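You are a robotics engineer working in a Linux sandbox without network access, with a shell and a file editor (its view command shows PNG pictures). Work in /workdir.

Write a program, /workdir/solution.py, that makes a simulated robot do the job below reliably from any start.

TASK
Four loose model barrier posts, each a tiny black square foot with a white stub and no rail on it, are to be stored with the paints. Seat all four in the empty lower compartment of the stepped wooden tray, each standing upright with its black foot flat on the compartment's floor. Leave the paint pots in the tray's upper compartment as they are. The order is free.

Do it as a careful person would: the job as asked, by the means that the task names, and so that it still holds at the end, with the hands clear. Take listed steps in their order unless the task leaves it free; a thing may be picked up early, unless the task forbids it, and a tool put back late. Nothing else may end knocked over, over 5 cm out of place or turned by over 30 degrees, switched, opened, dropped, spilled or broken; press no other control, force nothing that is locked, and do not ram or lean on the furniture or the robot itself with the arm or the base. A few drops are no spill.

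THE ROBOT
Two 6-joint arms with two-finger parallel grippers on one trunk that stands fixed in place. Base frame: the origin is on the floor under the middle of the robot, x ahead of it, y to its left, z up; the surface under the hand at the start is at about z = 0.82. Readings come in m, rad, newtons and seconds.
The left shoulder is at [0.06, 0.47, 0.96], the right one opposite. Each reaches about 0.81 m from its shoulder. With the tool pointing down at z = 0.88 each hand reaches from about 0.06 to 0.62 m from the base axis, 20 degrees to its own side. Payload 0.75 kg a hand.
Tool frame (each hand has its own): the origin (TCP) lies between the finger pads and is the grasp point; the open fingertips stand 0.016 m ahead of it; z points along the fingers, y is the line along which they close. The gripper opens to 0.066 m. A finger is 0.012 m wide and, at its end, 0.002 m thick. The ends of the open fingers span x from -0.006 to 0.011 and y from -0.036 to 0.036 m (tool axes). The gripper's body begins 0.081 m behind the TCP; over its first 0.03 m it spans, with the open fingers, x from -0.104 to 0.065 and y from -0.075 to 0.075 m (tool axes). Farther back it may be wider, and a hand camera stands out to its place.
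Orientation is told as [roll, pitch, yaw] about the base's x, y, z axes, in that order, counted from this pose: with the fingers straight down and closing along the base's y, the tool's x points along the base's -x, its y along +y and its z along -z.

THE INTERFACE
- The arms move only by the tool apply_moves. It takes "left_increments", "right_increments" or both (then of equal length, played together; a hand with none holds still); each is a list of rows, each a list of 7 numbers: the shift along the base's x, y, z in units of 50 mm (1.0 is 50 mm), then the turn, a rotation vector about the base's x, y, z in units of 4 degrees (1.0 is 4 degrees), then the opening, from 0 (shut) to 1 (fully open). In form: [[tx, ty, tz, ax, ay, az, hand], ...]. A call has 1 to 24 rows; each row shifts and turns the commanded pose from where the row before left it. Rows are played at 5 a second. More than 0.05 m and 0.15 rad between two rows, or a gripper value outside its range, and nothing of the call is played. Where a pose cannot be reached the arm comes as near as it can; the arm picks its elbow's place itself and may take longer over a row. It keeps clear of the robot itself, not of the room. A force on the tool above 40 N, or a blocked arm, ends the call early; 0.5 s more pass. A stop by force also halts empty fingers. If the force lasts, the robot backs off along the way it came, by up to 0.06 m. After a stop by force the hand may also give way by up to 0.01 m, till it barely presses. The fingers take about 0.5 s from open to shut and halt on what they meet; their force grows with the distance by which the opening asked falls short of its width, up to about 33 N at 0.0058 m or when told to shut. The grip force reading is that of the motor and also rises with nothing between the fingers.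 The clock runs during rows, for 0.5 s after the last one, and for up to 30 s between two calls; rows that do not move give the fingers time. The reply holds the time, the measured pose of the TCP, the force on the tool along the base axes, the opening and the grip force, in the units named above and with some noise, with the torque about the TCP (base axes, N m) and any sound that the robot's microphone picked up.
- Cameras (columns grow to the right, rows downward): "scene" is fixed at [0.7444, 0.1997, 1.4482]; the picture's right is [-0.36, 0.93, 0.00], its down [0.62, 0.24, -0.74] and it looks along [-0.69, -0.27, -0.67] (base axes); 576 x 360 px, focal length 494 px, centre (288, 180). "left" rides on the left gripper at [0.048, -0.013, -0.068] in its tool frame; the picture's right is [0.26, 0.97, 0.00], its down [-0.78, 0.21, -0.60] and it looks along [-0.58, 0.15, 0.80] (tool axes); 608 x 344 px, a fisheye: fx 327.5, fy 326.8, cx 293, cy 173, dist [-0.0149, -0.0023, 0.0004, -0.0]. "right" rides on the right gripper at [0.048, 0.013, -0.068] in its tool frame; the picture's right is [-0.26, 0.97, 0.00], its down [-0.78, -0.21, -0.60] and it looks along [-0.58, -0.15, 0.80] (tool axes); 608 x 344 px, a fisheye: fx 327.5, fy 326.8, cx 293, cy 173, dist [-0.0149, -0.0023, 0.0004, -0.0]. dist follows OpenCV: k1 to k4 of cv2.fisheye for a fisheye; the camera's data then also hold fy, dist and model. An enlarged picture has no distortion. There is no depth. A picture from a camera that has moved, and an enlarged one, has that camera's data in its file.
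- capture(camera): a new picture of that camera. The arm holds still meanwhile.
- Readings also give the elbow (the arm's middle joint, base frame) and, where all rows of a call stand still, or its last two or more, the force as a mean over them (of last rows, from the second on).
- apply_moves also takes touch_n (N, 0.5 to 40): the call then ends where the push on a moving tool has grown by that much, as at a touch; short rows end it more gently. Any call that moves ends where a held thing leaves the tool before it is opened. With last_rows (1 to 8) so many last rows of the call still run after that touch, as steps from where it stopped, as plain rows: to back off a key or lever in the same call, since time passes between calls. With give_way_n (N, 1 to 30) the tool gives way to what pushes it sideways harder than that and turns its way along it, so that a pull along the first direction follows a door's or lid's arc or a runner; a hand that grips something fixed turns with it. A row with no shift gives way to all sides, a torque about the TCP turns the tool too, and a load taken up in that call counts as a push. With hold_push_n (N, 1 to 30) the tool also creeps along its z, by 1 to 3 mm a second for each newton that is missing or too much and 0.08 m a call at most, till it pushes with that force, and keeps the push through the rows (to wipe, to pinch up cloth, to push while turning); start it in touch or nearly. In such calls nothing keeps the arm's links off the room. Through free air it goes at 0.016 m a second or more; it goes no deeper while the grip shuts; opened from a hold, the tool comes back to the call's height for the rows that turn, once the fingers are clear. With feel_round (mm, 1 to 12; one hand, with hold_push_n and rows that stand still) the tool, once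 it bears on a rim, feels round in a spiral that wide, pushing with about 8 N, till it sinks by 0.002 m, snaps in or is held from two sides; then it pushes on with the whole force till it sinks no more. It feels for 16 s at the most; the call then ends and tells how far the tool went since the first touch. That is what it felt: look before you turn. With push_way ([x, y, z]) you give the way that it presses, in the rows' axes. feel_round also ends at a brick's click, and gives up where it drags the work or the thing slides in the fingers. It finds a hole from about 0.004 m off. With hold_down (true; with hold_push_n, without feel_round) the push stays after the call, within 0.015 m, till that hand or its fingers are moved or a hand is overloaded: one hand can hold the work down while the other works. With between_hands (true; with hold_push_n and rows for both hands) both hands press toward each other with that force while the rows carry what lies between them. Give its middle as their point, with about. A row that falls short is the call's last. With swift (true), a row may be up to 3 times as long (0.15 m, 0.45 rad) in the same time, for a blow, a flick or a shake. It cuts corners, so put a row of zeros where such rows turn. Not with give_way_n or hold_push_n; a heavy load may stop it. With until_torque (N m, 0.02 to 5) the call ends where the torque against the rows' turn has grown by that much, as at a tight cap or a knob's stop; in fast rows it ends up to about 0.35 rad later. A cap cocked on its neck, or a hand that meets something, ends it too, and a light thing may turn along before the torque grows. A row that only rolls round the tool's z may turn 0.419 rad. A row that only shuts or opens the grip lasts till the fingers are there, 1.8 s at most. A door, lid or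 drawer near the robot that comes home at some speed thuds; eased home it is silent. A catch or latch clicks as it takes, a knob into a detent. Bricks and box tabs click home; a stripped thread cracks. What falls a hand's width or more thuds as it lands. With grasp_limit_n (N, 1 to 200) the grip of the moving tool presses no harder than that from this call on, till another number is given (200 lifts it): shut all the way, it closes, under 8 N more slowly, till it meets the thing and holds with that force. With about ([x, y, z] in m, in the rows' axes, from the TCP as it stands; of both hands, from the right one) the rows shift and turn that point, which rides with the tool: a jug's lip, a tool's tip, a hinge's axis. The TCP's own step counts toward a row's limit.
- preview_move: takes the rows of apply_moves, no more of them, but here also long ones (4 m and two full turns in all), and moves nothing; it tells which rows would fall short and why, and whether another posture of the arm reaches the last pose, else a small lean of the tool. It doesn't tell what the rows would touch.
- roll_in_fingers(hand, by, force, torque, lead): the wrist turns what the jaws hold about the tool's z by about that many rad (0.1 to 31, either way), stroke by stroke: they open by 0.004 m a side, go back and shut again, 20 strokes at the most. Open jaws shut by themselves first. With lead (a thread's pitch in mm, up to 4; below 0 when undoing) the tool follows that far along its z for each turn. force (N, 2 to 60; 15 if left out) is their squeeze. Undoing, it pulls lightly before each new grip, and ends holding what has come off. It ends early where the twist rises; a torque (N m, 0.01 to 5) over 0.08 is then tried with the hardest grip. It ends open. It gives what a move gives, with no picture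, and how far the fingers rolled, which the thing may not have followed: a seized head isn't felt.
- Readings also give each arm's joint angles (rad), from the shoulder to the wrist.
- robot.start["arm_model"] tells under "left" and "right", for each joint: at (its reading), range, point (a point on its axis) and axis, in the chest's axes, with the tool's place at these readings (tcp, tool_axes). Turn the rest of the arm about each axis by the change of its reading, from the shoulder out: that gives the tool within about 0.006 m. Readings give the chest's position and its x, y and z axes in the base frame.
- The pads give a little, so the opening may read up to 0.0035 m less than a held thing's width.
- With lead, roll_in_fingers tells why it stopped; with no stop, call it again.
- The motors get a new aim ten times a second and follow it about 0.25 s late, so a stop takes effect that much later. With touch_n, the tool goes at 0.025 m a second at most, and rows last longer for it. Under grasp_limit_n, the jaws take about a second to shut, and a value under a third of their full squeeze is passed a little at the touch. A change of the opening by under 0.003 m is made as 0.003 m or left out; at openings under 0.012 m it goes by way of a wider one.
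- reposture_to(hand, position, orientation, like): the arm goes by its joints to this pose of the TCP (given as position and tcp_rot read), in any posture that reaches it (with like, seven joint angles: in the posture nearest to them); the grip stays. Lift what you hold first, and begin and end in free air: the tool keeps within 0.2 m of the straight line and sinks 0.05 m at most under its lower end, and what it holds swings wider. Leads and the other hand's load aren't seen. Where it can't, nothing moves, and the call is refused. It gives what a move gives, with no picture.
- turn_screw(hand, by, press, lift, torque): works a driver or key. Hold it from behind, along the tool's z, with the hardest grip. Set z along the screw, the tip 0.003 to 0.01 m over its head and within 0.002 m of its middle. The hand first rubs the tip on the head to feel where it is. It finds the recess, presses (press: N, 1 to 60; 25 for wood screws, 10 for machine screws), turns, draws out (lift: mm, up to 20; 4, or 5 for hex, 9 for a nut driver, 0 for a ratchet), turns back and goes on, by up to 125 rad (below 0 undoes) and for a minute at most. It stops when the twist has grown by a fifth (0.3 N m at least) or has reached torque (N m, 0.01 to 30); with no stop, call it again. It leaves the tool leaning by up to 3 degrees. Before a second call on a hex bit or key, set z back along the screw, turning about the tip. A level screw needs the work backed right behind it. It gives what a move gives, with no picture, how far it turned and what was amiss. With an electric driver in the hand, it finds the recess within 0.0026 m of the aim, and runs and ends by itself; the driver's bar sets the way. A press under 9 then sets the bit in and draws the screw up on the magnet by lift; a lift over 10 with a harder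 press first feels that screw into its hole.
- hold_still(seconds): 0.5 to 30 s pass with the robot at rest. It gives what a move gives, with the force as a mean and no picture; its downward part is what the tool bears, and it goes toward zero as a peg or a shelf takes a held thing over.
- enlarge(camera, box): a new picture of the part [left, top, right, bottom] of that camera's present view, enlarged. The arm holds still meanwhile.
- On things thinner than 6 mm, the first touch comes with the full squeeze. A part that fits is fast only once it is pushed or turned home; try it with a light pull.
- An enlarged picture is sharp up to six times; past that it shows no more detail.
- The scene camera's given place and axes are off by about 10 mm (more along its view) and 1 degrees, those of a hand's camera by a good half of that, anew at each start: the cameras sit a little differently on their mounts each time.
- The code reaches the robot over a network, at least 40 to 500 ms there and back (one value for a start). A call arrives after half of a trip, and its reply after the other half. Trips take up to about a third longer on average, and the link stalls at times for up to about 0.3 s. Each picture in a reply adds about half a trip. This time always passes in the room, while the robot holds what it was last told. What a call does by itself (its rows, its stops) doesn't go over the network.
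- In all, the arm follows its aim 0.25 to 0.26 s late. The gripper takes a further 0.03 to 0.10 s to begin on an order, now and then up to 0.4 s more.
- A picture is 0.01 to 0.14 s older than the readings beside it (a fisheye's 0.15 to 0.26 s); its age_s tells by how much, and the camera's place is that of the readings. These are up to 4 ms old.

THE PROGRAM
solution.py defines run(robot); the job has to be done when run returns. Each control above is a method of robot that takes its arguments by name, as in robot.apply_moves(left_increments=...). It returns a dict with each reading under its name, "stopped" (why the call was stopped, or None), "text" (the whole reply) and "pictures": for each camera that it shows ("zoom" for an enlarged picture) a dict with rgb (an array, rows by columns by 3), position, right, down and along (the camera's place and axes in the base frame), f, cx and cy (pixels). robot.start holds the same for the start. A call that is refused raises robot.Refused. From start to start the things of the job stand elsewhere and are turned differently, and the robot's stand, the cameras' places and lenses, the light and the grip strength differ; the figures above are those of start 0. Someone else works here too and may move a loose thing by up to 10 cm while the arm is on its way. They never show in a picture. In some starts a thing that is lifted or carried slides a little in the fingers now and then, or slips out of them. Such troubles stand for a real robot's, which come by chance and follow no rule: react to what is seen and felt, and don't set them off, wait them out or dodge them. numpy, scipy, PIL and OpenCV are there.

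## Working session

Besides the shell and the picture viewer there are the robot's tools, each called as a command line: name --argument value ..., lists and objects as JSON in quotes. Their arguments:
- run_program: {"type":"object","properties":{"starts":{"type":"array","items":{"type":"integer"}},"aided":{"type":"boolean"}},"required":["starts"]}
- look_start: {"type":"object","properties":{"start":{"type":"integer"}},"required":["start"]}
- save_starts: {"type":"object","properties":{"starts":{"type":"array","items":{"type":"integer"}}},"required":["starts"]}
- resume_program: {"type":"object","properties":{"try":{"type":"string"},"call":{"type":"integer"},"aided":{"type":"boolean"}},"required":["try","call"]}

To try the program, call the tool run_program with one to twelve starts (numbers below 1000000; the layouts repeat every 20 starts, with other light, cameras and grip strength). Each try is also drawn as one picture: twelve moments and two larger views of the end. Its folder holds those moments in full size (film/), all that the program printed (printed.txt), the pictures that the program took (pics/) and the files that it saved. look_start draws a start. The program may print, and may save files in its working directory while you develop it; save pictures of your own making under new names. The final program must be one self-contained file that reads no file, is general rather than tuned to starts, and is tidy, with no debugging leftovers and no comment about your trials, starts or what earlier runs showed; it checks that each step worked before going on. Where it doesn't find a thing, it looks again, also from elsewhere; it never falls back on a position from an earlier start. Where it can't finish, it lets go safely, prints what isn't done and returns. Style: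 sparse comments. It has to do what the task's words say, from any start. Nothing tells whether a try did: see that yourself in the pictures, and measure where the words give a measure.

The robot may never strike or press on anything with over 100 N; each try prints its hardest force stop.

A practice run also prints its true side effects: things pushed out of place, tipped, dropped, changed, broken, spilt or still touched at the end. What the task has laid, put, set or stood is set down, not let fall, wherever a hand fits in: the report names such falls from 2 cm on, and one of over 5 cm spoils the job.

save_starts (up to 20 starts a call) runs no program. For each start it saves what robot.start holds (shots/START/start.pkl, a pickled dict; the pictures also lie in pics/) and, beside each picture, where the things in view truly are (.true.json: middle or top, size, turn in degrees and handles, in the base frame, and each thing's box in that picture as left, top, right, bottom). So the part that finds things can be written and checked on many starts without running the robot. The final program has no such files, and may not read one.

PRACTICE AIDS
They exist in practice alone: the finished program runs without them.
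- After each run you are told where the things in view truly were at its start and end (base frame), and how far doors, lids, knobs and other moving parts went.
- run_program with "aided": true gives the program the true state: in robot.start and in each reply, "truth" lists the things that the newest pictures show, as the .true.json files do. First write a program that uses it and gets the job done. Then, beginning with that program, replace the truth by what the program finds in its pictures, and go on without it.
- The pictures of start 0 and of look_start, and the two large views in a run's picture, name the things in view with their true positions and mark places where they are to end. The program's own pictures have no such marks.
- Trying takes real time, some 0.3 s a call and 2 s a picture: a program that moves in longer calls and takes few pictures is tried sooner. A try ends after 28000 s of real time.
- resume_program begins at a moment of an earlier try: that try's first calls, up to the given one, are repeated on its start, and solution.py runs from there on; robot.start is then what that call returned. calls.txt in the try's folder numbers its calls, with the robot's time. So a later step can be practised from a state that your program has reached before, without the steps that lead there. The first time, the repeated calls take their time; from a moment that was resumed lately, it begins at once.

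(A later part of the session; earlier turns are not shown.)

run_program --starts '[100,121,142,163,184,105,126,147,168,189]' --aided true

```text
start 100: the program ran to its end; ended at 406 s after 154 calls; force stops 0; side effects: none; picture: runs/020_start100/film.png
truly, at the start (base frame, m): barrier post middle [0.347, 0.171, 0.829], turned 13.0 degrees; paint rack front row top [0.374, 0.0, 0.824], turned -90.0 degrees; barrier post middle [0.26, -0.092, 0.829], turned -123.0 degrees; barrier post middle [0.206, -0.06, 0.829], turned -52.0 degrees; barrier post middle [0.277, -0.132, 0.829], turned -88.0 degrees; dusty sand pot lid middle [0.428, -0.104, 0.908], turned -102.0 degrees; yellow ochre pot lid middle [0.428, 0.104, 0.908], turned -100.0 degrees; red oxide pot lid middle [0.428, 0.052, 0.908], turned -93.0 degrees; slate blue pot lid middle [0.428, -0.052, 0.908], turned -79.0 degrees; dusty sand paint pot middle [0.427, -0.104, 0.885], turned -102.0 degrees; moss green pot lid middle [0.428, 0.0, 0.908], turned -86.0 degrees; yellow ochre paint pot middle [0.427, 0.104, 0.885], turned -100.0 degrees; red oxide paint pot middle [0.427, 0.052, 0.885], turned -93.0 degrees; slate blue paint pot middle [0.427, -0.052, 0.885], turned -79.0 degrees; moss green paint pot middle [0.427, 0.0, 0.885], turned -86.0 degrees; paint rack middle [0.4, 0.0, 0.852], turned -90.0 degrees
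truly, at the end (base frame, m): barrier post middle [0.376, 0.088, 0.834], turned 0.0 degrees; paint rack front row top [0.375, 0.0, 0.824], turned -90.0 degrees; barrier post middle [0.373, -0.039, 0.834], turned -180.0 degrees; barrier post middle [0.375, 0.037, 0.834], turned 0.0 degrees; barrier post middle [0.376, -0.087, 0.834], turned -179.0 degrees; diorama base board middle [0.31, 0.48, 0.824], turned -90.0 degrees; ruler middle [0.48, 0.48, 0.821], turned -90.0 degrees; dusty sand pot lid middle [0.428, -0.104, 0.908], turned -102.0 degrees; yellow ochre pot lid middle [0.428, 0.104, 0.908], turned -100.0 degrees; dusty sand paint pot middle [0.428, -0.104, 0.885], turned -102.0 degrees; sanding block middle [0.53, 0.26, 0.835], turned 0.0 degrees; yellow ochre paint pot middle [0.428, 0.104, 0.885], turned -100.0 degrees; glued barrier post middle [0.58, -0.408, 0.832], turned -100.0 degrees; glued barrier rail middle [0.59, -0.341, 0.836], turned -106.0 degrees; slate blue pot lid middle [0.428, -0.052, 0.908], turned -79.0 degrees; red oxide pot lid middle [0.428, 0.052, 0.908], turned -93.0 degrees
Looking again: a post is not where it was expected.
All four posts stand in the tray's lower compartment.
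cpu 212

start 121: the program ran to its end; ended at 339 s after 138 calls; force stops 0; side effects: none; picture: runs/020_start121/film.png
truly, at the start (base frame, m): barrier post middle [0.384, 0.202, 0.829], turned -87.0 degrees; paint rack front row top [0.474, 0.0, 0.824], turned -90.0 degrees; barrier post middle [0.306, 0.037, 0.829], turned 25.0 degrees; barrier post middle [0.342, -0.123, 0.829], turned -117.0 degrees; barrier post middle [0.398, -0.179, 0.829], turned 71.0 degrees; yellow ochre pot lid middle [0.528, 0.104, 0.908], turned -100.0 degrees; dusty sand pot lid middle [0.528, -0.104, 0.908], turned -102.0 degrees; red oxide pot lid middle [0.528, 0.052, 0.908], turned -93.0 degrees; slate blue pot lid middle [0.528, -0.052, 0.908], turned -79.0 degrees; yellow ochre paint pot middle [0.527, 0.104, 0.885], turned -100.0 degrees; moss green pot lid middle [0.528, 0.0, 0.908], turned -86.0 degrees; dusty sand paint pot middle [0.527, -0.104, 0.885], turned -102.0 degrees; red oxide paint pot middle [0.527, 0.052, 0.885], turned -93.0 degrees; slate blue paint pot middle [0.527, -0.052, 0.885], turned -79.0 degrees; moss green paint pot middle [0.527, 0.0, 0.885], turned -86.0 degrees; paint rack middle [0.5, 0.0, 0.852], turned -90.0 degrees
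truly, at the end (base frame, m): barrier post middle [0.476, 0.036, 0.834], turned 0.0 degrees; paint rack front row top [0.475, 0.0, 0.824], turned -90.0 degrees; barrier post middle [0.473, 0.088, 0.834], turned 0.0 degrees; barrier post middle [0.475, -0.087, 0.834], turned 180.0 degrees; barrier post middle [0.476, -0.037, 0.834], turned 0.0 degrees; diorama base board middle [0.41, 0.48, 0.824], turned -90.0 degrees; ruler middle [0.58, 0.48, 0.821], turned -90.0 degrees; dusty sand pot lid middle [0.528, -0.104, 0.908], turned -102.0 degrees; yellow ochre pot lid middle [0.528, 0.104, 0.908], turned -100.0 degrees
All four posts stand in the tray's lower compartment.
cpu 150

start 142: the program ran to its end; ended at 478 s after 158 calls; force stops 0; side effects: none; picture: runs/020_start142/film.png
truly, at the start (base frame, m): barrier post middle [0.219, 0.03, 0.829], turned 163.0 degrees; paint rack front row top [0.374, 0.0, 0.824], turned -90.0 degrees; barrier post middle [0.3, 0.054, 0.829], turned 39.0 degrees; barrier post middle [0.306, -0.078, 0.829], turned -23.0 degrees; barrier post middle [0.256, -0.236, 0.829], turned 59.0 degrees; dusty sand pot lid middle [0.427, -0.104, 0.908], turned -102.0 degrees; dusty sand paint pot middle [0.427, -0.104, 0.885], turned -102.0 degrees; slate blue pot lid middle [0.427, -0.052, 0.908], turned -79.0 degrees; slate blue paint pot middle [0.427, -0.052, 0.885], turned -79.0 degrees; red oxide pot lid middle [0.428, 0.052, 0.908], turned -93.0 degrees; yellow ochre pot lid middle [0.428, 0.104, 0.908], turned -100.0 degrees; moss green pot lid middle [0.428, 0.0, 0.908], turned -86.0 degrees; red oxide paint pot middle [0.428, 0.052, 0.885], turned -93.0 degrees; yellow ochre paint pot middle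 [0.428, 0.104, 0.885], turned -100.0 degrees; moss green paint pot middle [0.427, 0.0, 0.885], turned -86.0 degrees; paint rack middle [0.4, 0.0, 0.852], turned -90.0 degrees
truly, at the end (base frame, m): barrier post middle [0.375, -0.089, 0.834], turned -180.0 degrees; paint rack front row top [0.375, 0.0, 0.824], turned -90.0 degrees; barrier post middle [0.375, 0.089, 0.834], turned 1.0 degrees; barrier post middle [0.375, -0.049, 0.834], turned 0.0 degrees; barrier post middle [0.374, 0.0, 0.834], turned 0.0 degrees; diorama base board middle [0.31, 0.48, 0.824], turned -90.0 degrees; ruler middle [0.48, 0.48, 0.821], turned -90.0 degrees; yellow ochre pot lid middle [0.428, 0.104, 0.908], turned -100.0 degrees; sanding block middle [0.53, 0.26, 0.835], turned 0.0 degrees; yellow ochre paint pot middle [0.428, 0.104, 0.885], turned -100.0 degrees; slate blue pot lid middle [0.427, -0.052, 0.908], turned -79.0 degrees; glued barrier post middle [0.58, -0.409, 0.832], turned -100.0 degrees; glued barrier rail middle [0.59, -0.341, 0.836], turned -106.0 degrees; red oxide pot lid middle [0.428, 0.052, 0.908], turned -93.0 degrees; super glue cap middle [0.6, -0.585, 0.895], turned -105.0 degrees; red oxide paint pot middle [0.428, 0.052, 0.885], turned -93.0 degrees
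truly, parts that move: height gauge head slides from 0 (shut) to 95 (open) mm: 60 at the start, 60 to 60 on the way, 60 at the end
Looking again: a post is not where it was expected.
All four posts stand in the tray's lower compartment.
cpu 240

start 163: the program ran to its end; ended at 322 s after 135 calls; force stops 0; side effects: none; picture: runs/020_start163/film.png
truly, at the start (base frame, m): barrier post middle [0.315, 0.091, 0.829], turned 50.0 degrees; paint rack front row top [0.424, 0.05, 0.824], turned -90.0 degrees; barrier post middle [0.326, 0.134, 0.829], turned 180.0 degrees; barrier post middle [0.288, -0.047, 0.829], turned -141.0 degrees; barrier post middle [0.343, -0.148, 0.829], turned -28.0 degrees; yellow ochre pot lid middle [0.478, 0.154, 0.908], turned -100.0 degrees; red oxide pot lid middle [0.478, 0.102, 0.908], turned -93.0 degrees; dusty sand pot lid middle [0.478, -0.054, 0.908], turned -102.0 degrees; yellow ochre paint pot middle [0.477, 0.154, 0.885], turned -100.0 degrees; moss green pot lid middle [0.478, 0.05, 0.908], turned -86.0 degrees; red oxide paint pot middle [0.477, 0.102, 0.885], turned -93.0 degrees; dusty sand paint pot middle [0.477, -0.054, 0.885], turned -102.0 degrees; slate blue pot lid middle [0.478, -0.002, 0.908], turned -79.0 degrees; moss green paint pot middle [0.477, 0.05, 0.885], turned -86.0 degrees; slate blue paint pot middle [0.477, -0.002, 0.885], turned -79.0 degrees; paint rack middle [0.45, 0.05, 0.852], turned -90.0 degrees
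truly, at the end (base frame, m): barrier post middle [0.423, 0.091, 0.834], turned 0.0 degrees; paint rack front row top [0.424, 0.05, 0.824], turned -90.0 degrees; barrier post middle [0.424, 0.139, 0.834], turned 0.0 degrees; barrier post middle [0.424, -0.037, 0.834], turned -180.0 degrees; barrier post middle [0.424, 0.001, 0.834], turned 179.0 degrees; diorama base board middle [0.36, 0.53, 0.824], turned -90.0 degrees; yellow ochre pot lid middle [0.477, 0.154, 0.908], turned -100.0 degrees; yellow ochre paint pot middle [0.477, 0.154, 0.885], turned -100.0 degrees; ruler middle [0.53, 0.53, 0.821], turned -90.0 degrees; red oxide pot lid middle [0.477, 0.102, 0.908], turned -93.0 degrees; sanding block middle [0.58, 0.31, 0.835], turned 0.0 degrees; red oxide paint pot middle [0.477, 0.102, 0.885], turned -93.0 degrees; dusty sand pot lid middle [0.477, -0.054, 0.908], turned -102.0 degrees
All four posts stand in the tray's lower compartment.
cpu 133

start 184: the program ran to its end; ended at 336 s after 141 calls; force stops 0; side effects: none; picture: runs/020_start184/film.png
truly, at the start (base frame, m): barrier post middle [0.32, 0.267, 0.829], turned 160.0 degrees; paint rack front row top [0.374, 0.0, 0.824], turned -90.0 degrees; barrier post middle [0.313, 0.17, 0.829], turned -131.0 degrees; barrier post middle [0.318, 0.035, 0.829], turned -91.0 degrees; barrier post middle [0.293, -0.093, 0.829], turned 124.0 degrees; slate blue pot lid middle [0.427, -0.052, 0.908], turned -79.0 degrees; dusty sand pot lid middle [0.427, -0.104, 0.908], turned -102.0 degrees; moss green pot lid middle [0.428, 0.0, 0.908], turned -86.0 degrees; slate blue paint pot middle [0.427, -0.052, 0.885], turned -79.0 degrees; dusty sand paint pot middle [0.427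, -0.104, 0.885], turned -102.0 degrees; moss green paint pot middle [0.427, 0.0, 0.885], turned -86.0 degrees; red oxide pot lid middle [0.428, 0.052, 0.908], turned -93.0 degrees; red oxide paint pot middle [0.428, 0.052, 0.885], turned -93.0 degrees; paint rack middle [0.4, 0.0, 0.852], turned -90.0 degrees; yellow ochre pot lid middle [0.428, 0.104, 0.908], turned -100.0 degrees; yellow ochre paint pot middle [0.428, 0.104, 0.885], turned -100.0 degrees
truly, at the end (base frame, m): barrier post middle [0.376, 0.089, 0.834], turned 0.0 degrees; paint rack front row top [0.375, 0.0, 0.824], turned -90.0 degrees; barrier post middle [0.375, 0.049, 0.834], turned 0.0 degrees; barrier post middle [0.373, -0.039, 0.834], turned -180.0 degrees; barrier post middle [0.374, -0.088, 0.834], turned 180.0 degrees; diorama base board middle [0.31, 0.48, 0.824], turned -90.0 degrees; ruler middle [0.48, 0.48, 0.821], turned -90.0 degrees; dusty sand pot lid middle [0.428, -0.104, 0.908], turned -102.0 degrees; yellow ochre pot lid middle [0.428, 0.104, 0.908], turned -100.0 degrees; dusty sand paint pot middle [0.428, -0.104, 0.885], turned -102.0 degrees; sanding block middle [0.53, 0.26, 0.835], turned 0.0 degrees; yellow ochre paint pot middle [0.428, 0.104, 0.885], turned -100.0 degrees; glued barrier post middle [0.58, -0.409, 0.832], turned -100.0 degrees; glued barrier rail middle [0.59, -0.341, 0.836], turned -106.0 degrees; slate blue pot lid middle [0.428, -0.052, 0.908], turned -79.0 degrees; red oxide pot lid middle [0.428, 0.052, 0.908], turned -93.0 degrees
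All four posts stand in the tray's lower compartment.
cpu 122

start 105: the program ran to its end; ended at 432 s after 167 calls; force stops 0; side effects: none; picture: runs/020_start105/film.png
truly, at the start (base frame, m): barrier post middle [0.386, 0.226, 0.829], turned 143.0 degrees; paint rack front row top [0.424, 0.0, 0.824], turned -90.0 degrees; barrier post middle [0.284, 0.103, 0.829], turned -101.0 degrees; barrier post middle [0.351, -0.17, 0.829], turned 95.0 degrees; barrier post middle [0.431, -0.242, 0.829], turned 69.0 degrees; dusty sand pot lid middle [0.478, -0.104, 0.908], turned -102.0 degrees; slate blue pot lid middle [0.478, -0.052, 0.908], turned -79.0 degrees; moss green pot lid middle [0.478, 0.0, 0.908], turned -86.0 degrees; dusty sand paint pot middle [0.477, -0.104, 0.885], turned -102.0 degrees; slate blue paint pot middle [0.477, -0.052, 0.885], turned -79.0 degrees; yellow ochre pot lid middle [0.478, 0.104, 0.908], turned -100.0 degrees; red oxide pot lid middle [0.478, 0.052, 0.908], turned -93.0 degrees; moss green paint pot middle [0.477, 0.0, 0.885], turned -86.0 degrees; yellow ochre paint pot middle [0.477, 0.104, 0.885], turned -100.0 degrees; red oxide paint pot middle [0.477, 0.052, 0.885], turned -93.0 degrees; paint rack middle [0.45, 0.0, 0.852], turned -90.0 degrees
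truly, at the end (base frame, m): barrier post middle [0.425, 0.039, 0.834], turned -180.0 degrees; paint rack front row top [0.425, 0.0, 0.824], turned -90.0 degrees; barrier post middle [0.424, 0.087, 0.834], turned -180.0 degrees; barrier post middle [0.424, -0.039, 0.834], turned 0.0 degrees; barrier post middle [0.424, -0.087, 0.834], turned 0.0 degrees; diorama base board middle [0.36, 0.48, 0.824], turned -90.0 degrees; ruler middle [0.53, 0.48, 0.821], turned -90.0 degrees; yellow ochre pot lid middle [0.478, 0.104, 0.908], turned -100.0 degrees; dusty sand pot lid middle [0.477, -0.104, 0.908], turned -102.0 degrees; yellow ochre paint pot middle [0.478, 0.104, 0.885], turned -100.0 degrees; dusty sand paint pot middle [0.477, -0.104, 0.885], turned -102.0 degrees; sanding block middle [0.58, 0.26, 0.835], turned 0.0 degrees
Looking again: a post is not where it was expected.
All four posts stand in the tray's lower compartment.
cpu 229

start 126: the program ran to its end; ended at 428 s after 166 calls; force stops 0; side effects: none; picture: runs/020_start126/film.png
truly, at the start (base frame, m): barrier post middle [0.434, 0.248, 0.829], turned 21.0 degrees; paint rack front row top [0.425, 0.05, 0.824], turned -90.0 degrees; barrier post middle [0.344, 0.097, 0.829], turned 167.0 degrees; barrier post middle [0.315, 0.141, 0.829], turned 164.0 degrees; barrier post middle [0.319, -0.073, 0.829], turned -88.0 degrees; dusty sand pot lid middle [0.477, -0.054, 0.908], turned -102.0 degrees; slate blue pot lid middle [0.477, -0.002, 0.908], turned -79.0 degrees; dusty sand paint pot middle [0.477, -0.054, 0.885], turned -102.0 degrees; moss green pot lid middle [0.478, 0.05, 0.908], turned -86.0 degrees; slate blue paint pot middle [0.477, -0.002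, 0.885], turned -79.0 degrees; moss green paint pot middle [0.478, 0.05, 0.885], turned -86.0 degrees; red oxide pot lid middle [0.478, 0.102, 0.908], turned -93.0 degrees; paint rack middle [0.45, 0.05, 0.852], turned -90.0 degrees; red oxide paint pot middle [0.478, 0.102, 0.885], turned -93.0 degrees; yellow ochre pot lid middle [0.478, 0.154, 0.908], turned -100.0 degrees; yellow ochre paint pot middle [0.478, 0.154, 0.885], turned -100.0 degrees
truly, at the end (base frame, m): barrier post middle [0.426, 0.088, 0.834], turned 0.0 degrees; paint rack front row top [0.424, 0.05, 0.824], turned -90.0 degrees; barrier post middle [0.424, 0.038, 0.834], turned 0.0 degrees; barrier post middle [0.424, 0.139, 0.834], turned 0.0 degrees; barrier post middle [0.424, -0.038, 0.834], turned -180.0 degrees; diorama base board middle [0.36, 0.53, 0.824], turned -90.0 degrees; yellow ochre pot lid middle [0.478, 0.154, 0.908], turned -100.0 degrees; yellow ochre paint pot middle [0.478, 0.154, 0.885], turned -100.0 degrees; ruler middle [0.53, 0.53, 0.821], turned -90.0 degrees; red oxide pot lid middle [0.477, 0.102, 0.908], turned -93.0 degrees; sanding block middle [0.58, 0.31, 0.835], turned 0.0 degrees; red oxide paint pot middle [0.477, 0.102, 0.885], turned -93.0 degrees; moss green pot lid middle [0.477, 0.05, 0.908], turned -86.0 degrees
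Looking again: a post is not where it was expected.
All four posts stand in the tray's lower compartment.
cpu 212

start 147: the program ran to its end; ended at 465 s after 171 calls; force stops 0; side effects: none; picture: runs/020_start147/film.png
truly, at the start (base frame, m): barrier post middle [0.434, 0.237, 0.829], turned 27.0 degrees; paint rack front row top [0.474, 0.0, 0.824], turned -90.0 degrees; barrier post middle [0.405, 0.182, 0.829], turned 80.0 degrees; barrier post middle [0.368, -0.003, 0.829], turned 11.0 degrees; barrier post middle [0.463, -0.232, 0.829], turned 147.0 degrees; yellow ochre pot lid middle [0.528, 0.104, 0.908], turned -100.0 degrees; red oxide pot lid middle [0.528, 0.052, 0.908], turned -93.0 degrees; yellow ochre paint pot middle [0.527, 0.104, 0.885], turned -100.0 degrees; red oxide paint pot middle [0.527, 0.052, 0.885], turned -93.0 degrees; moss green pot lid middle [0.528, 0.0, 0.908], turned -86.0 degrees; dusty sand pot lid middle [0.528, -0.104, 0.908], turned -102.0 degrees; slate blue pot lid middle [0.528, -0.052, 0.908], turned -79.0 degrees; moss green paint pot middle [0.527, 0.0, 0.885], turned -86.0 degrees; dusty sand paint pot middle [0.527, -0.104, 0.885], turned -102.0 degrees; slate blue paint pot middle [0.527, -0.052, 0.885], turned -79.0 degrees; paint rack middle [0.5, 0.0, 0.852], turned -90.0 degrees
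truly, at the end (base frame, m): barrier post middle [0.475, -0.002, 0.834], turned 0.0 degrees; paint rack front row top [0.475, 0.0, 0.824], turned -90.0 degrees; barrier post middle [0.474, 0.087, 0.834], turned 0.0 degrees; barrier post middle [0.474, 0.038, 0.834], turned 0.0 degrees; barrier post middle [0.473, -0.088, 0.834], turned -1.0 degrees; diorama base board middle [0.41, 0.48, 0.824], turned -90.0 degrees; ruler middle [0.58, 0.48, 0.821], turned -90.0 degrees; yellow ochre pot lid middle [0.528, 0.104, 0.908], turned -100.0 degrees
Looking again: a post is not where it was expected.
All four posts stand in the tray's lower compartment.
cpu 254

start 168: the program ran to its end; ended at 345 s after 138 calls; force stops 0; side effects: none; picture: runs/020_start168/film.png
truly, at the start (base frame, m): barrier post middle [0.29, 0.224, 0.829], turned 137.0 degrees; paint rack front row top [0.424, 0.0, 0.824], turned -90.0 degrees; barrier post middle [0.343, -0.01, 0.829], turned 107.0 degrees; barrier post middle [0.286, 0.026, 0.829], turned 178.0 degrees; barrier post middle [0.258, -0.015, 0.829], turned 32.0 degrees; dusty sand pot lid middle [0.477, -0.104, 0.908], turned -102.0 degrees; slate blue pot lid middle [0.477, -0.052, 0.908], turned -79.0 degrees; moss green pot lid middle [0.478, 0.0, 0.908], turned -86.0 degrees; dusty sand paint pot middle [0.477, -0.104, 0.885], turned -102.0 degrees; slate blue paint pot middle [0.477, -0.052, 0.885], turned -79.0 degrees; moss green paint pot middle [0.477, 0.0, 0.885], turned -86.0 degrees; red oxide pot lid middle [0.478, 0.052, 0.908], turned -93.0 degrees; red oxide paint pot middle [0.478, 0.052, 0.885], turned -93.0 degrees; paint rack middle [0.45, 0.0, 0.852], turned -90.0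 degrees; yellow ochre pot lid middle [0.478, 0.104, 0.908], turned -100.0 degrees; yellow ochre paint pot middle [0.478, 0.104, 0.885], turned -100.0 degrees
truly, at the end (base frame, m): barrier post middle [0.425, 0.086, 0.834], turned 180.0 degrees; paint rack front row top [0.425, 0.0, 0.824], turned -90.0 degrees; barrier post middle [0.425, -0.037, 0.834], turned 0.0 degrees; barrier post middle [0.425, -0.087, 0.834], turned 180.0 degrees; barrier post middle [0.424, 0.04, 0.834], turned 180.0 degrees; diorama base board middle [0.36, 0.48, 0.824], turned -90.0 degrees; ruler middle [0.53, 0.48, 0.821], turned -90.0 degrees; yellow ochre pot lid middle [0.478, 0.104, 0.908], turned -100.0 degrees; dusty sand pot lid middle [0.477, -0.104, 0.908], turned -102.0 degrees; yellow ochre paint pot middle [0.478, 0.104, 0.885], turned -100.0 degrees; dusty sand paint pot middle [0.477, -0.104, 0.885], turned -102.0 degrees; sanding block middle [0.58, 0.26, 0.835], turned 0.0 degrees
All four posts stand in the tray's lower compartment.
cpu 146

start 189: the program ran to its end; ended at 460 s after 159 calls; force stops 0; side effects: none; picture: runs/020_start189/film.png
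truly, at the start (base frame, m): barrier post middle [0.408, 0.152, 0.829], turned 60.0 degrees; paint rack front row top [0.474, 0.0, 0.824], turned -90.0 degrees; barrier post middle [0.362, 0.013, 0.829], turned 91.0 degrees; barrier post middle [0.324, 0.027, 0.829], turned -58.0 degrees; barrier post middle [0.332, -0.204, 0.829], turned 146.0 degrees; yellow ochre pot lid middle [0.528, 0.104, 0.908], turned -100.0 degrees; dusty sand pot lid middle [0.528, -0.104, 0.908], turned -102.0 degrees; slate blue pot lid middle [0.528, -0.052, 0.908], turned -79.0 degrees; red oxide pot lid middle [0.528, 0.052, 0.908], turned -93.0 degrees; yellow ochre paint pot middle [0.527, 0.104, 0.885], turned -100.0 degrees; moss green pot lid middle [0.528, 0.0, 0.908], turned -86.0 degrees; dusty sand paint pot middle [0.527, -0.104, 0.885], turned -102.0 degrees; slate blue paint pot middle [0.527, -0.052, 0.885], turned -79.0 degrees; red oxide paint pot middle [0.527, 0.052, 0.885], turned -93.0 degrees; moss green paint pot middle [0.527, 0.0, 0.885], turned -86.0 degrees; paint rack middle [0.5, 0.0, 0.852], turned -90.0 degrees
truly, at the end (base frame, m): barrier post middle [0.475, 0.039, 0.834], turned -180.0 degrees; paint rack front row top [0.475, 0.0, 0.824], turned -90.0 degrees; barrier post middle [0.474, -0.039, 0.834], turned 0.0 degrees; barrier post middle [0.475, 0.088, 0.834], turned 0.0 degrees; barrier post middle [0.475, -0.088, 0.834], turned 0.0 degrees; diorama base board middle [0.41, 0.48, 0.824], turned -90.0 degrees; ruler middle [0.58, 0.48, 0.821], turned -90.0 degrees; dusty sand pot lid middle [0.528, -0.104, 0.908], turned -102.0 degrees; yellow ochre pot lid middle [0.528, 0.104, 0.908], turned -100.0 degrees
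Looking again: a post is not where it was expected.
All four posts stand in the tray's lower compartment.
cpu 212
```

```bash
cd /workdir && python3 build.py final && wc solution.py && cat build.py && sed -n 1,420p solution.py
```

```text
1167 lines
 1167  7028 56658 solution.py
import sys,os
src=''.join(open('/workdir/src/'+f).read() for f in sorted(os.listdir('/workdir/src')) if f.endswith('.py'))
if 'final' in sys.argv:
    src=''.join(l for l in src.splitlines(True) if not l.rstrip().endswith('# DEBUG'))
else:
    src+=open('/workdir/debug_tail.py').read()
    for f in sys.argv[1:]: src+=open(f).read()
compile(src,'solution.py','exec')
open('/workdir/solution.py','w').write(src)
print(len(src.splitlines()),'lines')
"""Stands four model barrier posts in the lower compartment of the paint tray.

The hand cameras fit solid models of the fingers, a post and the tray to their pictures, so
every fine move is measured between the fingertips and the thing itself.
"""
import itertools

import cv2
import numpy as np
from scipy.ndimage import maximum_filter
from scipy.spatial import ConvexHull
from scipy.spatial.transform import Rotation

MM = 0.001
DEG = np.pi / 180
TABLE_Z = 0.82
UP = np.array([0.0, 0.0, 1.0])
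TOOL_DOWN = np.diag([-1.0, 1.0, -1.0])


# ---------------------------------------------------------------- poses

def unit(v):
    return v / np.maximum(np.linalg.norm(v, axis=-1, keepdims=True), 1e-12)


def turn(vector):
    return Rotation.from_rotvec(vector).as_matrix()


def turn_vector(matrix):
    return Rotation.from_matrix(matrix).as_rotvec()


def pose(position=(0, 0, 0), axes=np.eye(3)):
    frame = np.eye(4)
    frame[:3, :3], frame[:3, 3] = axes, position
    return frame


def inverse(frame):
    return pose(-frame[:3, :3].T @ frame[:3, 3], frame[:3, :3].T)


def carry(frame, points):
    return np.asarray(points) @ frame[:3, :3].T + frame[:3, 3]


def nudged(frame, step, pivot=None):
    """The frame turned by step[3:] about the pivot (its origin if none) and shifted by step[:3]."""
    pivot = frame[:3, 3] if pivot is None else pivot
    axes = turn(step[3:])
    return pose(axes @ (frame[:3, 3] - pivot) + pivot + step[:3], axes @ frame[:3, :3])


def step_between(start, goal):
    return np.r_[goal[:3, 3] - start[:3, 3], turn_vector(goal[:3, :3] @ start[:3, :3].T)]


def heading(frame):
    return np.arctan2(frame[1, 0], frame[0, 0])


def bearing(frame):
    """The way that the frame's z axis leans."""
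    return np.arctan2(frame[1, 2], frame[0, 2])


def tilt(frame):
    return np.arccos(np.clip(frame[2, 2], -1, 1))


def spread(shift, rotation):
    return np.r_[np.broadcast_to(shift, 3), np.broadcast_to(rotation, 3)]


# ---------------------------------------------------------------- pictures

class View:
    """A picture with its camera; `blocked` marks the pixels that the fingers cover."""

    def __init__(self, picture):
        self.rgb = np.asarray(picture["rgb"], np.float32)
        self.eye = np.array(picture["position"], float)
        axes = np.array([picture["right"], picture["down"], picture["along"]], float)
        self.axes = Rotation.from_matrix(axes).as_matrix()
        self.focal = np.array([picture["f"], picture.get("fy", picture["f"])], float)
        self.centre = np.array([picture["cx"], picture["cy"]], float) - 0.5
        self.dist = np.array(picture["dist"], float) if picture.get("model") == "fisheye" else None
        self.size = np.array(self.rgb.shape[1::-1])
        self.blocked = np.zeros(self.rgb.shape[:2], bool)
        self.up = UP

    def place(self, camera):
        self.eye, self.axes = camera[:3, 3], camera[:3, :3].T

    def _stretch(self, angle):
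        return 1 + sum(k * angle ** (2 * i + 2) for i, k in enumerate(self.dist))

    def project(self, points):
        local = (np.asarray(points) - self.eye) @ self.axes.T
        if self.dist is None:
            scale = 1 / np.maximum(local[..., 2], 1e-4)
        else:
            radius = np.maximum(np.hypot(local[..., 0], local[..., 1]), 1e-9)
            angle = np.arctan2(radius, local[..., 2])
            scale = angle * self._stretch(angle) / radius
        return local[..., :2] * scale[..., None] * self.focal + self.centre

    def rays(self, pixels):
        flat = (np.asarray(pixels, float) - self.centre) / self.focal
        ahead = np.ones(flat.shape[:-1] + (1,))
        if self.dist is not None:
            angle = radius = np.maximum(np.linalg.norm(flat, axis=-1, keepdims=True), 1e-9)
            for _ in range(4):
                angle = radius / self._stretch(angle)
            flat, ahead = flat / radius * np.sin(angle), np.cos(angle)
        return unit(np.concatenate([flat, ahead], -1)) @ self.axes

    def on_level(self, pixels, z):
        rays = self.rays(pixels)
        return self.eye + rays * ((z - self.eye[2]) / np.minimum(rays[..., 2:], -1e-3))

    def shows(self, pixels, margin=1):
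        inside = np.all((pixels >= margin) & (pixels <= self.size - 1 - margin), -1)
        index = np.clip(np.round(pixels), 0, self.size - 1).astype(int)
        return inside & ~self.blocked[index[..., 1], index[..., 0]]

    def pixels_per_metre(self, point):
        return self.focal[0] / np.linalg.norm(point - self.eye)

    def blurred(self, sigma):
        return cv2.GaussianBlur(self.rgb, (0, 0), sigma) if sigma > 0.3 else self.rgb

    def block(self, solids, frame, margin):
        mask = self.blocked.astype(np.uint8)
        for corners in solids:
            pairs = np.array(list(itertools.combinations(carry(frame, corners), 2)))
            points = np.concatenate([pairs[:, 0] * k + pairs[:, 1] * (1 - k) for k in (0, 0.5, 1)])
            pixels = np.clip(self.project(points), -20000, 20000).astype(np.int32)
            outline = cv2.convexHull(pixels)
            cv2.fillConvexPoly(mask, outline, 1)
            cv2.polylines(mask, [outline], True, 1, max(1, int(2 * margin * self.focal[0])))
        self.blocked = mask > 0


def sample(image, pixels):
    pixels = np.asarray(pixels, np.float32)
    return cv2.remap(image, pixels[..., 0], pixels[..., 1], cv2.INTER_LINEAR,
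                     borderMode=cv2.BORDER_REPLICATE)


# ---------------------------------------------------------------- solid models

class Model:
    """Convex solids, each (corners, top colour, side colour); colours are relative to the table's."""

    def __init__(self, solids, spacing, any_edge=0.0):
        self.any_edge = any_edge  # the weight of edges in other colours, as in the hand's shadow
        self.corners = np.concatenate([solid[0] for solid in solids])
        self.solids, points, tangents = [], [], []
        for corners, top, side in solids:
            hull = ConvexHull(corners)
            planes = np.unique(np.round(hull.equations, 7), axis=0)
            self.solids.append((planes, top, side))
            for face, others in enumerate(hull.neighbors):
                for k, other in enumerate(others):
                    if other < face or hull.equations[face, :3] @ hull.equations[other, :3] > 0.9999:
                        continue
                    a, b = corners[np.delete(hull.simplices[face], k)]
                    count = max(1, int(round(np.linalg.norm(b - a) / spacing)))
                    points.append(a + np.outer((np.arange(count) + 0.5) / count, b - a))
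                    tangents.append(np.tile(unit(b - a), (count, 1)))
        self.points, self.tangents = np.concatenate(points), np.concatenate(tangents)

    def cast(self, frame, view, rays):
        """Depth and colour that each ray of the view meets."""
        origin, rays, up = carry(inverse(frame), view.eye), rays @ frame[:3, :3], view.up @ frame[:3, :3]
        depth, colour = np.full(len(rays), np.inf), np.ones((len(rays), 3))
        for planes, top, side in self.solids:
            colours = np.where((planes[:, :3] @ up > 0.8)[:, None], top, side)
            slope = rays @ planes[:, :3].T
            reach = -(planes[:, :3] @ origin + planes[:, 3]) / np.where(slope == 0, 1e-12, slope)
            entries = np.where(slope < 0, reach, -np.inf)
            entry = entries.max(1)
            hit = (entry < np.where(slope >= 0, reach, np.inf).min(1)) & (entry > 0) & (entry < depth)
            depth[hit], colour[hit] = entry[hit], colours[entries[hit].argmax(1)]
        return depth, colour

    def distance(self, frame, points, far=20 * MM):
        """A lower bound of the distance from the solids to the nearest of the points."""
        local = carry(inverse(frame), points)
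        local = local[np.all((local > self.corners.min(0) - far) & (local < self.corners.max(0) + far), 1)]
        return min((local @ planes[:, :3].T + planes[:, 3]).max(1).min(initial=far) for planes, *_ in self.solids)

    def edges(self, view, frame):
        """Visible edge points, their directions, and the change of colour across each."""
        pixels, normals = edge_pixels(view, frame, self.points, self.tangents)
        keep = np.flatnonzero(view.shows(pixels, 3))
        lines = carry(frame, self.points[keep]) - view.eye
        keep = keep[self.cast(frame, view, unit(lines))[0] > np.linalg.norm(lines, axis=1) - 0.2 * MM]
        aside = normals[keep] * 0.15 * MM * view.pixels_per_metre(frame[:3, 3])
        before, after = (self.cast(frame, view, view.rays(pixels[keep] + s * aside))[1] for s in (-1, 1))
        change = np.nan_to_num(after - before)
        marked = np.linalg.norm(change, axis=1) > 0.15
        return self.points[keep[marked]], self.tangents[keep[marked]], change[marked]


def edge_pixels(view, frame, points, tangents):
    pixels = view.project(carry(frame, points))
    along = unit(view.project(carry(frame, points + 1e-5 * tangents)) - pixels)
    return pixels, np.stack([-along[:, 1], along[:, 0]], 1)


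def pixel_rates(view, frame, points, pivot):
    """How the points' pixels move with each of the six parts of a nudge."""
    here = view.project(carry(frame, points))
    moved = [view.project(carry(nudged(frame, step, pivot), points)) for step in 1e-5 * np.eye(6)]
    return (np.stack(moved, -1) - here[..., None]) / 1e-5


def edge_offsets(image, pixels, normals, change, reach, any_edge):
    """Offset along each normal to the likeliest edge of the expected colours, and its relative strength."""
    taps = np.linspace(-reach, reach, 25)
    gap = max(0.8, reach / 6)
    along = normals[:, ::-1] * [1, -1]
    lines = pixels[:, None] + taps[:, None] * normals[:, None]
    ahead, behind = (sum(sample(image, lines + (s * gap * normals + k * 1.5 * along)[:, None])
                         for k in (-1, 0, 1)) / 3 for s in (1, -1))
    response = np.einsum("ntc,nc->nt", ahead - behind, change) / np.sum(change ** 2, 1)[:, None]
    response = np.maximum(response, any_edge * np.linalg.norm(ahead - behind, axis=2))
    peaks = (response[:, 1:-1] >= response[:, :-2]) & (response[:, 1:-1] > response[:, 2:])
    merit = np.where(peaks, np.maximum(response[:, 1:-1], 0), 0) * np.exp(-(taps[1:-1] / reach) ** 2)
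    best, rows = merit.argmax(1) + 1, np.arange(len(pixels))
    left, top, right = (response[rows, best + k] for k in (-1, 0, 1))
    fraction = np.clip(0.5 * (left - right) / np.minimum(left - 2 * top + right, -1e-9), -0.5, 0.5)
    return taps[best] + fraction * (taps[1] - taps[0]), np.where(merit.max(1) > 0, top, 0)


def table_colour(view):
    pixels = view.rgb[::4, ::4][~view.blocked[::4, ::4]].reshape(-1, 3)
    warm = pixels[(pixels[:, 0] > 1.2 * pixels[:, 2]) & (pixels[:, 0] > 70)]
    return np.median(warm, 0) if len(warm) > 20 else np.array([180.0, 150.0, 110.0], np.float32)


def refine(view, model, frame, prior, leeway, reaches, pivot):
    """Fits the frame to the picture's edges, held to the prior by the leeway of each of its six parts.

    Returns the frame, the share of the expected edges that were found, and their number.
    """
    light = table_colour(view)
    share, found = 0.0, 0
    for reach in reaches:
        points, tangents, change = model.edges(view, frame)
        if len(points) < 12:
            return frame, 0.0, 0
        pixels, normals = edge_pixels(view, frame, points, tangents)
        image = view.blurred(max(0.7, reach / 8)) / light
        offsets, strength = edge_offsets(image, pixels, normals, change, reach, model.any_edge)
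        rates = np.einsum("nk,nkj->nj", normals, pixel_rates(view, frame, points, pivot))
        trust = np.clip(strength / 0.25, 0, 1) ** 2
        drift = np.r_[carry(frame @ inverse(prior), pivot) - pivot, step_between(prior, frame)[3:]]
        step = np.zeros(6)
        for width in reach * np.array([1.0, 0.5, 0.3, 0.2, 0.2]):
            weighted = rates.T * trust / (1 + ((offsets - rates @ step) / width) ** 2) ** 2 / (3 * width) ** 2
            step = np.linalg.solve(weighted @ rates + np.diag(leeway ** -2.0), weighted @ offsets - drift / leeway ** 2)
        frame = nudged(frame, step, pivot)
        agrees = (strength > 0.1) & (np.abs(offsets - rates @ step) < 0.35 * reach)
        share, found = np.average(agrees, weights=np.linalg.norm(change, axis=1)), int(agrees.sum())
    return frame, share, found


def block_of(x, y, z):
    return np.array(list(itertools.product(x, y, z)), float) * MM


def frustum(centre, radii, heights, sides):
    angles = (np.arange(sides) + 0.5) * 2 * np.pi / sides
    return MM * np.array([[centre[0] + r * np.cos(a), centre[1] + r * np.sin(a), z]
                          for r, z in zip(radii, heights) for a in angles])


def search(view, model, prior, leeway, pivot):
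    """Likeliest frames round the prior, by annealed sampling on maps of directed contrast."""
    points, tangents, change = model.edges(view, prior)
    contrast = change[:, 1:].sum(1)
    keep = np.flatnonzero(np.abs(contrast) > 0.25)
    keep = keep[::max(1, len(keep) // 120)]
    if len(keep) < 12:
        return []
    normals = edge_pixels(view, prior, points[keep], tangents[keep])[1] * np.sign(contrast[keep])[:, None]
    bins = np.round(np.arctan2(normals[:, 1], normals[:, 0]) / (np.pi / 8)).astype(int) % 16
    levers = carry(prior, points[keep]) - pivot
    rates = pixel_rates(view, prior, points[keep], pivot) * leeway
    shaping = np.einsum("nki,nkj->ij", rates, rates) / len(rates)
    grey = np.log(view.blurred(1.0)[..., 1:].mean(2) + 25)
    gx, gy = (cv2.Sobel(grey, cv2.CV_32F, *order) / 8 for order in ((1, 0), (0, 1)))
    size = np.hypot(gx, gy) + 1e-6
    maps = [np.minimum(size / 0.03, 1) * np.maximum((gx * np.cos(a) + gy * np.sin(a)) / size, 0) ** 12
            for a in np.arange(16) * np.pi / 8]
    random = np.random.default_rng(0)
    trials = random.normal(size=(12000, 6))
    for width in np.geomspace(max(3.0, np.sqrt(np.trace(shaping)) / 4), 1.5, 7):
        kernel = np.ones((2 * int(width) + 1,) * 2, np.uint8)
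        soft = np.array([cv2.GaussianBlur(cv2.dilate(m.astype(np.float32), kernel), (0, 0), width / 2) for m in maps])
        soft -= soft[:, ~view.blocked].mean(1)[:, None, None]
        soft[:, view.blocked] = soft[:, [0, -1]] = soft[:, :, [0, -1]] = 0.1
        steps = trials * leeway
        pixels = view.project(levers @ turn(-steps[:, 3:]) + (pivot + steps[:, :3])[:, None])
        at = np.clip(pixels + 0.5, 0, view.size - 1).astype(np.int32)
        scores = soft[bins, at[..., 1], at[..., 0]].mean(1) - 0.004 * np.sum(trials ** 2, 1)
        best, leaders = trials[np.argsort(-scores)[:1500]], []
        while len(best) and len(leaders) < 40:
            leaders.append(best[0])
            best = best[np.einsum("ni,ij,nj->n", best - best[0], shaping, best - best[0]) > width ** 2]
        jitter = np.linalg.cholesky(np.linalg.inv(shaping / (0.5 * width) ** 2 + 4 * np.eye(6)))
        trials = np.repeat(leaders, 100, 0)
        trials = np.r_[leaders, trials + random.normal(size=trials.shape) @ jitter.T]
    return [nudged(prior, leader * leeway, pivot) for leader in leaders[:4]]


def ranked(finds):
    return sorted(finds, key=lambda find: -find[1])


def best_of(finds):
    return ranked(finds)[0]


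def fit(view, model, prior, leeway, reaches, sure, pivot):
    """The best fit round the prior, as `refine` gives it; searches unless the first share is sure."""
    best = refine(view, model, prior, prior, leeway, reaches, pivot)
    if best[1] < sure:
        others = [refine(view, model, start, prior, leeway, reaches, pivot)
                  for start in search(view, model, prior, leeway, pivot)]
        best = best_of([best] + others)
    return best


def finger_solids(gap):
    """Both fingers in the tool frame, each as a tapered end and a base."""
    sections = [(0, -1.6, 8.5, 0, 1.65), (53, -19, 19.1, 4, 25), (62, -25, 28, 4, 26), (76, -25, 28, 4, 26)]
    return [MM * np.array([(x, side * (gap / 2 / MM + y), 16 - rise)
                           for rise, *span in sections[k:k + n] for x in span[:2] for y in span[2:]])
            for k, n in ((0, 2), (1, 3)) for side in (-1, 1)]


def finger_model(gap):
    dark = (0.2, 0.17, 0.1)
    model = Model([(corners, dark, dark) for corners in finger_solids(gap)[:2]], 0.8 * MM)
    near_tip = model.points[:, 2] > -6 * MM
    model.points, model.tangents = model.points[near_tip], model.tangents[near_tip]
    return model


def hand_model(gap):
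    body = [block_of((41, 65), (-24, 24), (-135, -69)), block_of((-115, 65), (-27, 27), (-135, -91)),
            block_of((-38, 29), (-75, 75), (-135, -80))]
    return Model([(corners, UP, UP) for corners in finger_solids(gap) + body], 5 * MM)


def post_solids():
    """Origin under the foot; y runs along the web of the stub."""
    plate, white = ((0.08, 0.15, 0.3), (0.12, 0.12, 0.08)), ((0.95, 1.15, 1.55), (0.7, 0.78, 1.0))
    rivet, stub = (0.8, 0.9, 1.15), (3.35, 18.6)
    solids = [(frustum((0, 0), (13.79, 11.86), (0, 3.35), 4), *plate),
              (block_of((-0.8, 0.8), (-4.6, 4.6), stub), *white)]
    solids += [(block_of((-2.9, 2.9), (4.6 * s, 5.64 * s), stub), *white) for s in (-1, 1)]
    return solids + [(frustum(at, (1.5, 1.25, 0.1), (3.35, 4.1, 4.6), 8), rivet, rivet)
                     for at in itertools.product((-6.15, 6.15), repeat=2)]


def tray_solids():
    """Origin under the middle; x leads from the lower compartment to the pots. The floor comes first."""
    wood, unknown = ((1.03, 1.0, 0.85), (0.75, 0.62, 0.38)), (np.nan,) * 3
    inner = (-135.2, 135.2)
    solids = [(block_of((-55, 0.5), inner, (0, 4.1)), (0.95, 0.92, 0.78), wood[1]),
              (block_of((-55, -51.2), inner, (4.1, 15.4)), *wood),
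              (block_of((0.5, 4.2), inner, (4.1, 49)), *wood),
              (block_of((4.2, 51.2), inner, (0, 40)), wood[1], wood[1]),
              (block_of((51.2, 55), inner, (0, 64.7)), *wood)]
    for s in (-1, 1):
        solids += [(block_of((-55, 0.5), (135.2 * s, 139 * s), (0, 24.6)), *wood),
                   (block_of((0.5, 55), (135.2 * s, 139 * s), (0, 64.7)), *wood)]
    for centre in LIDS / MM:
        solids += [(frustum(centre, (17, 17), (40, 82), 12), unknown, unknown),
                   (frustum(centre, (16, 16), (82, centre[2]), 16), (0.2, 0.26, 0.4), (0.13, 0.13, 0.13))]
    return solids


LIDS = MM * np.array([(27.5, y, 93) for y in (-104, -52, 0, 52, 104)])
POST, TRAY = Model(post_solids(), 1 * MM, any_edge=1.0), Model(tray_solids(), 4 * MM)
STUB = block_of((-2.9, 2.9), (-5.64, 5.64), (3.35, 18.6))
POST_MIDDLE = np.array([0, 0, 7 * MM])
FLOOR_Z, RIM_Z = 4.1 * MM, 15.4 * MM
HALF_TURN = pose(axes=turn(UP * np.pi))
TOPPLED = [turn(np.array(lean) * DEG) for lean in ((102.5, 0, 0), (0, 110.2, 0))]
ATTITUDES = [[turn(UP * yaw * DEG) @ axes for yaw in range(0, span, 10)]
             for axes, span in zip([np.eye(3)] + TOPPLED, (180, 360, 360))]
ANY_WAY = ATTITUDES[0][::2] + ATTITUDES[1][::3] + ATTITUDES[2][::3]
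TONES = np.float32([[1 / 3, -1.6], [1 / 3, 0], [1 / 3, 1.6]])  # from colours to brightness and whiteness
AREA = ((0.12, 0.72), (-0.5, 0.5))


# ---------------------------------------------------------------- finding things

def level_map(view, z, cell):
    """The picture laid out on the level z: its colours, where it is seen, and the cells' places."""
    grid = np.stack(np.meshgrid(*(np.arange(*span, cell) for span in AREA), [z], indexing="ij"), -1)[:, :, 0]
    pixels = view.project(grid)
    return sample(view.rgb / table_colour(view), pixels), view.shows(pixels), grid


def peaks_of(score, window, least):
    cells = np.argwhere((score == maximum_filter(score, window)) & (score > least))
    return sorted(map(tuple, cells), key=lambda cell: -score[cell])


def fit_tray(view, prior, leeway):
    """The tray's frame near the prior with the share of its edges found; (None, 0) if it is not there."""
```

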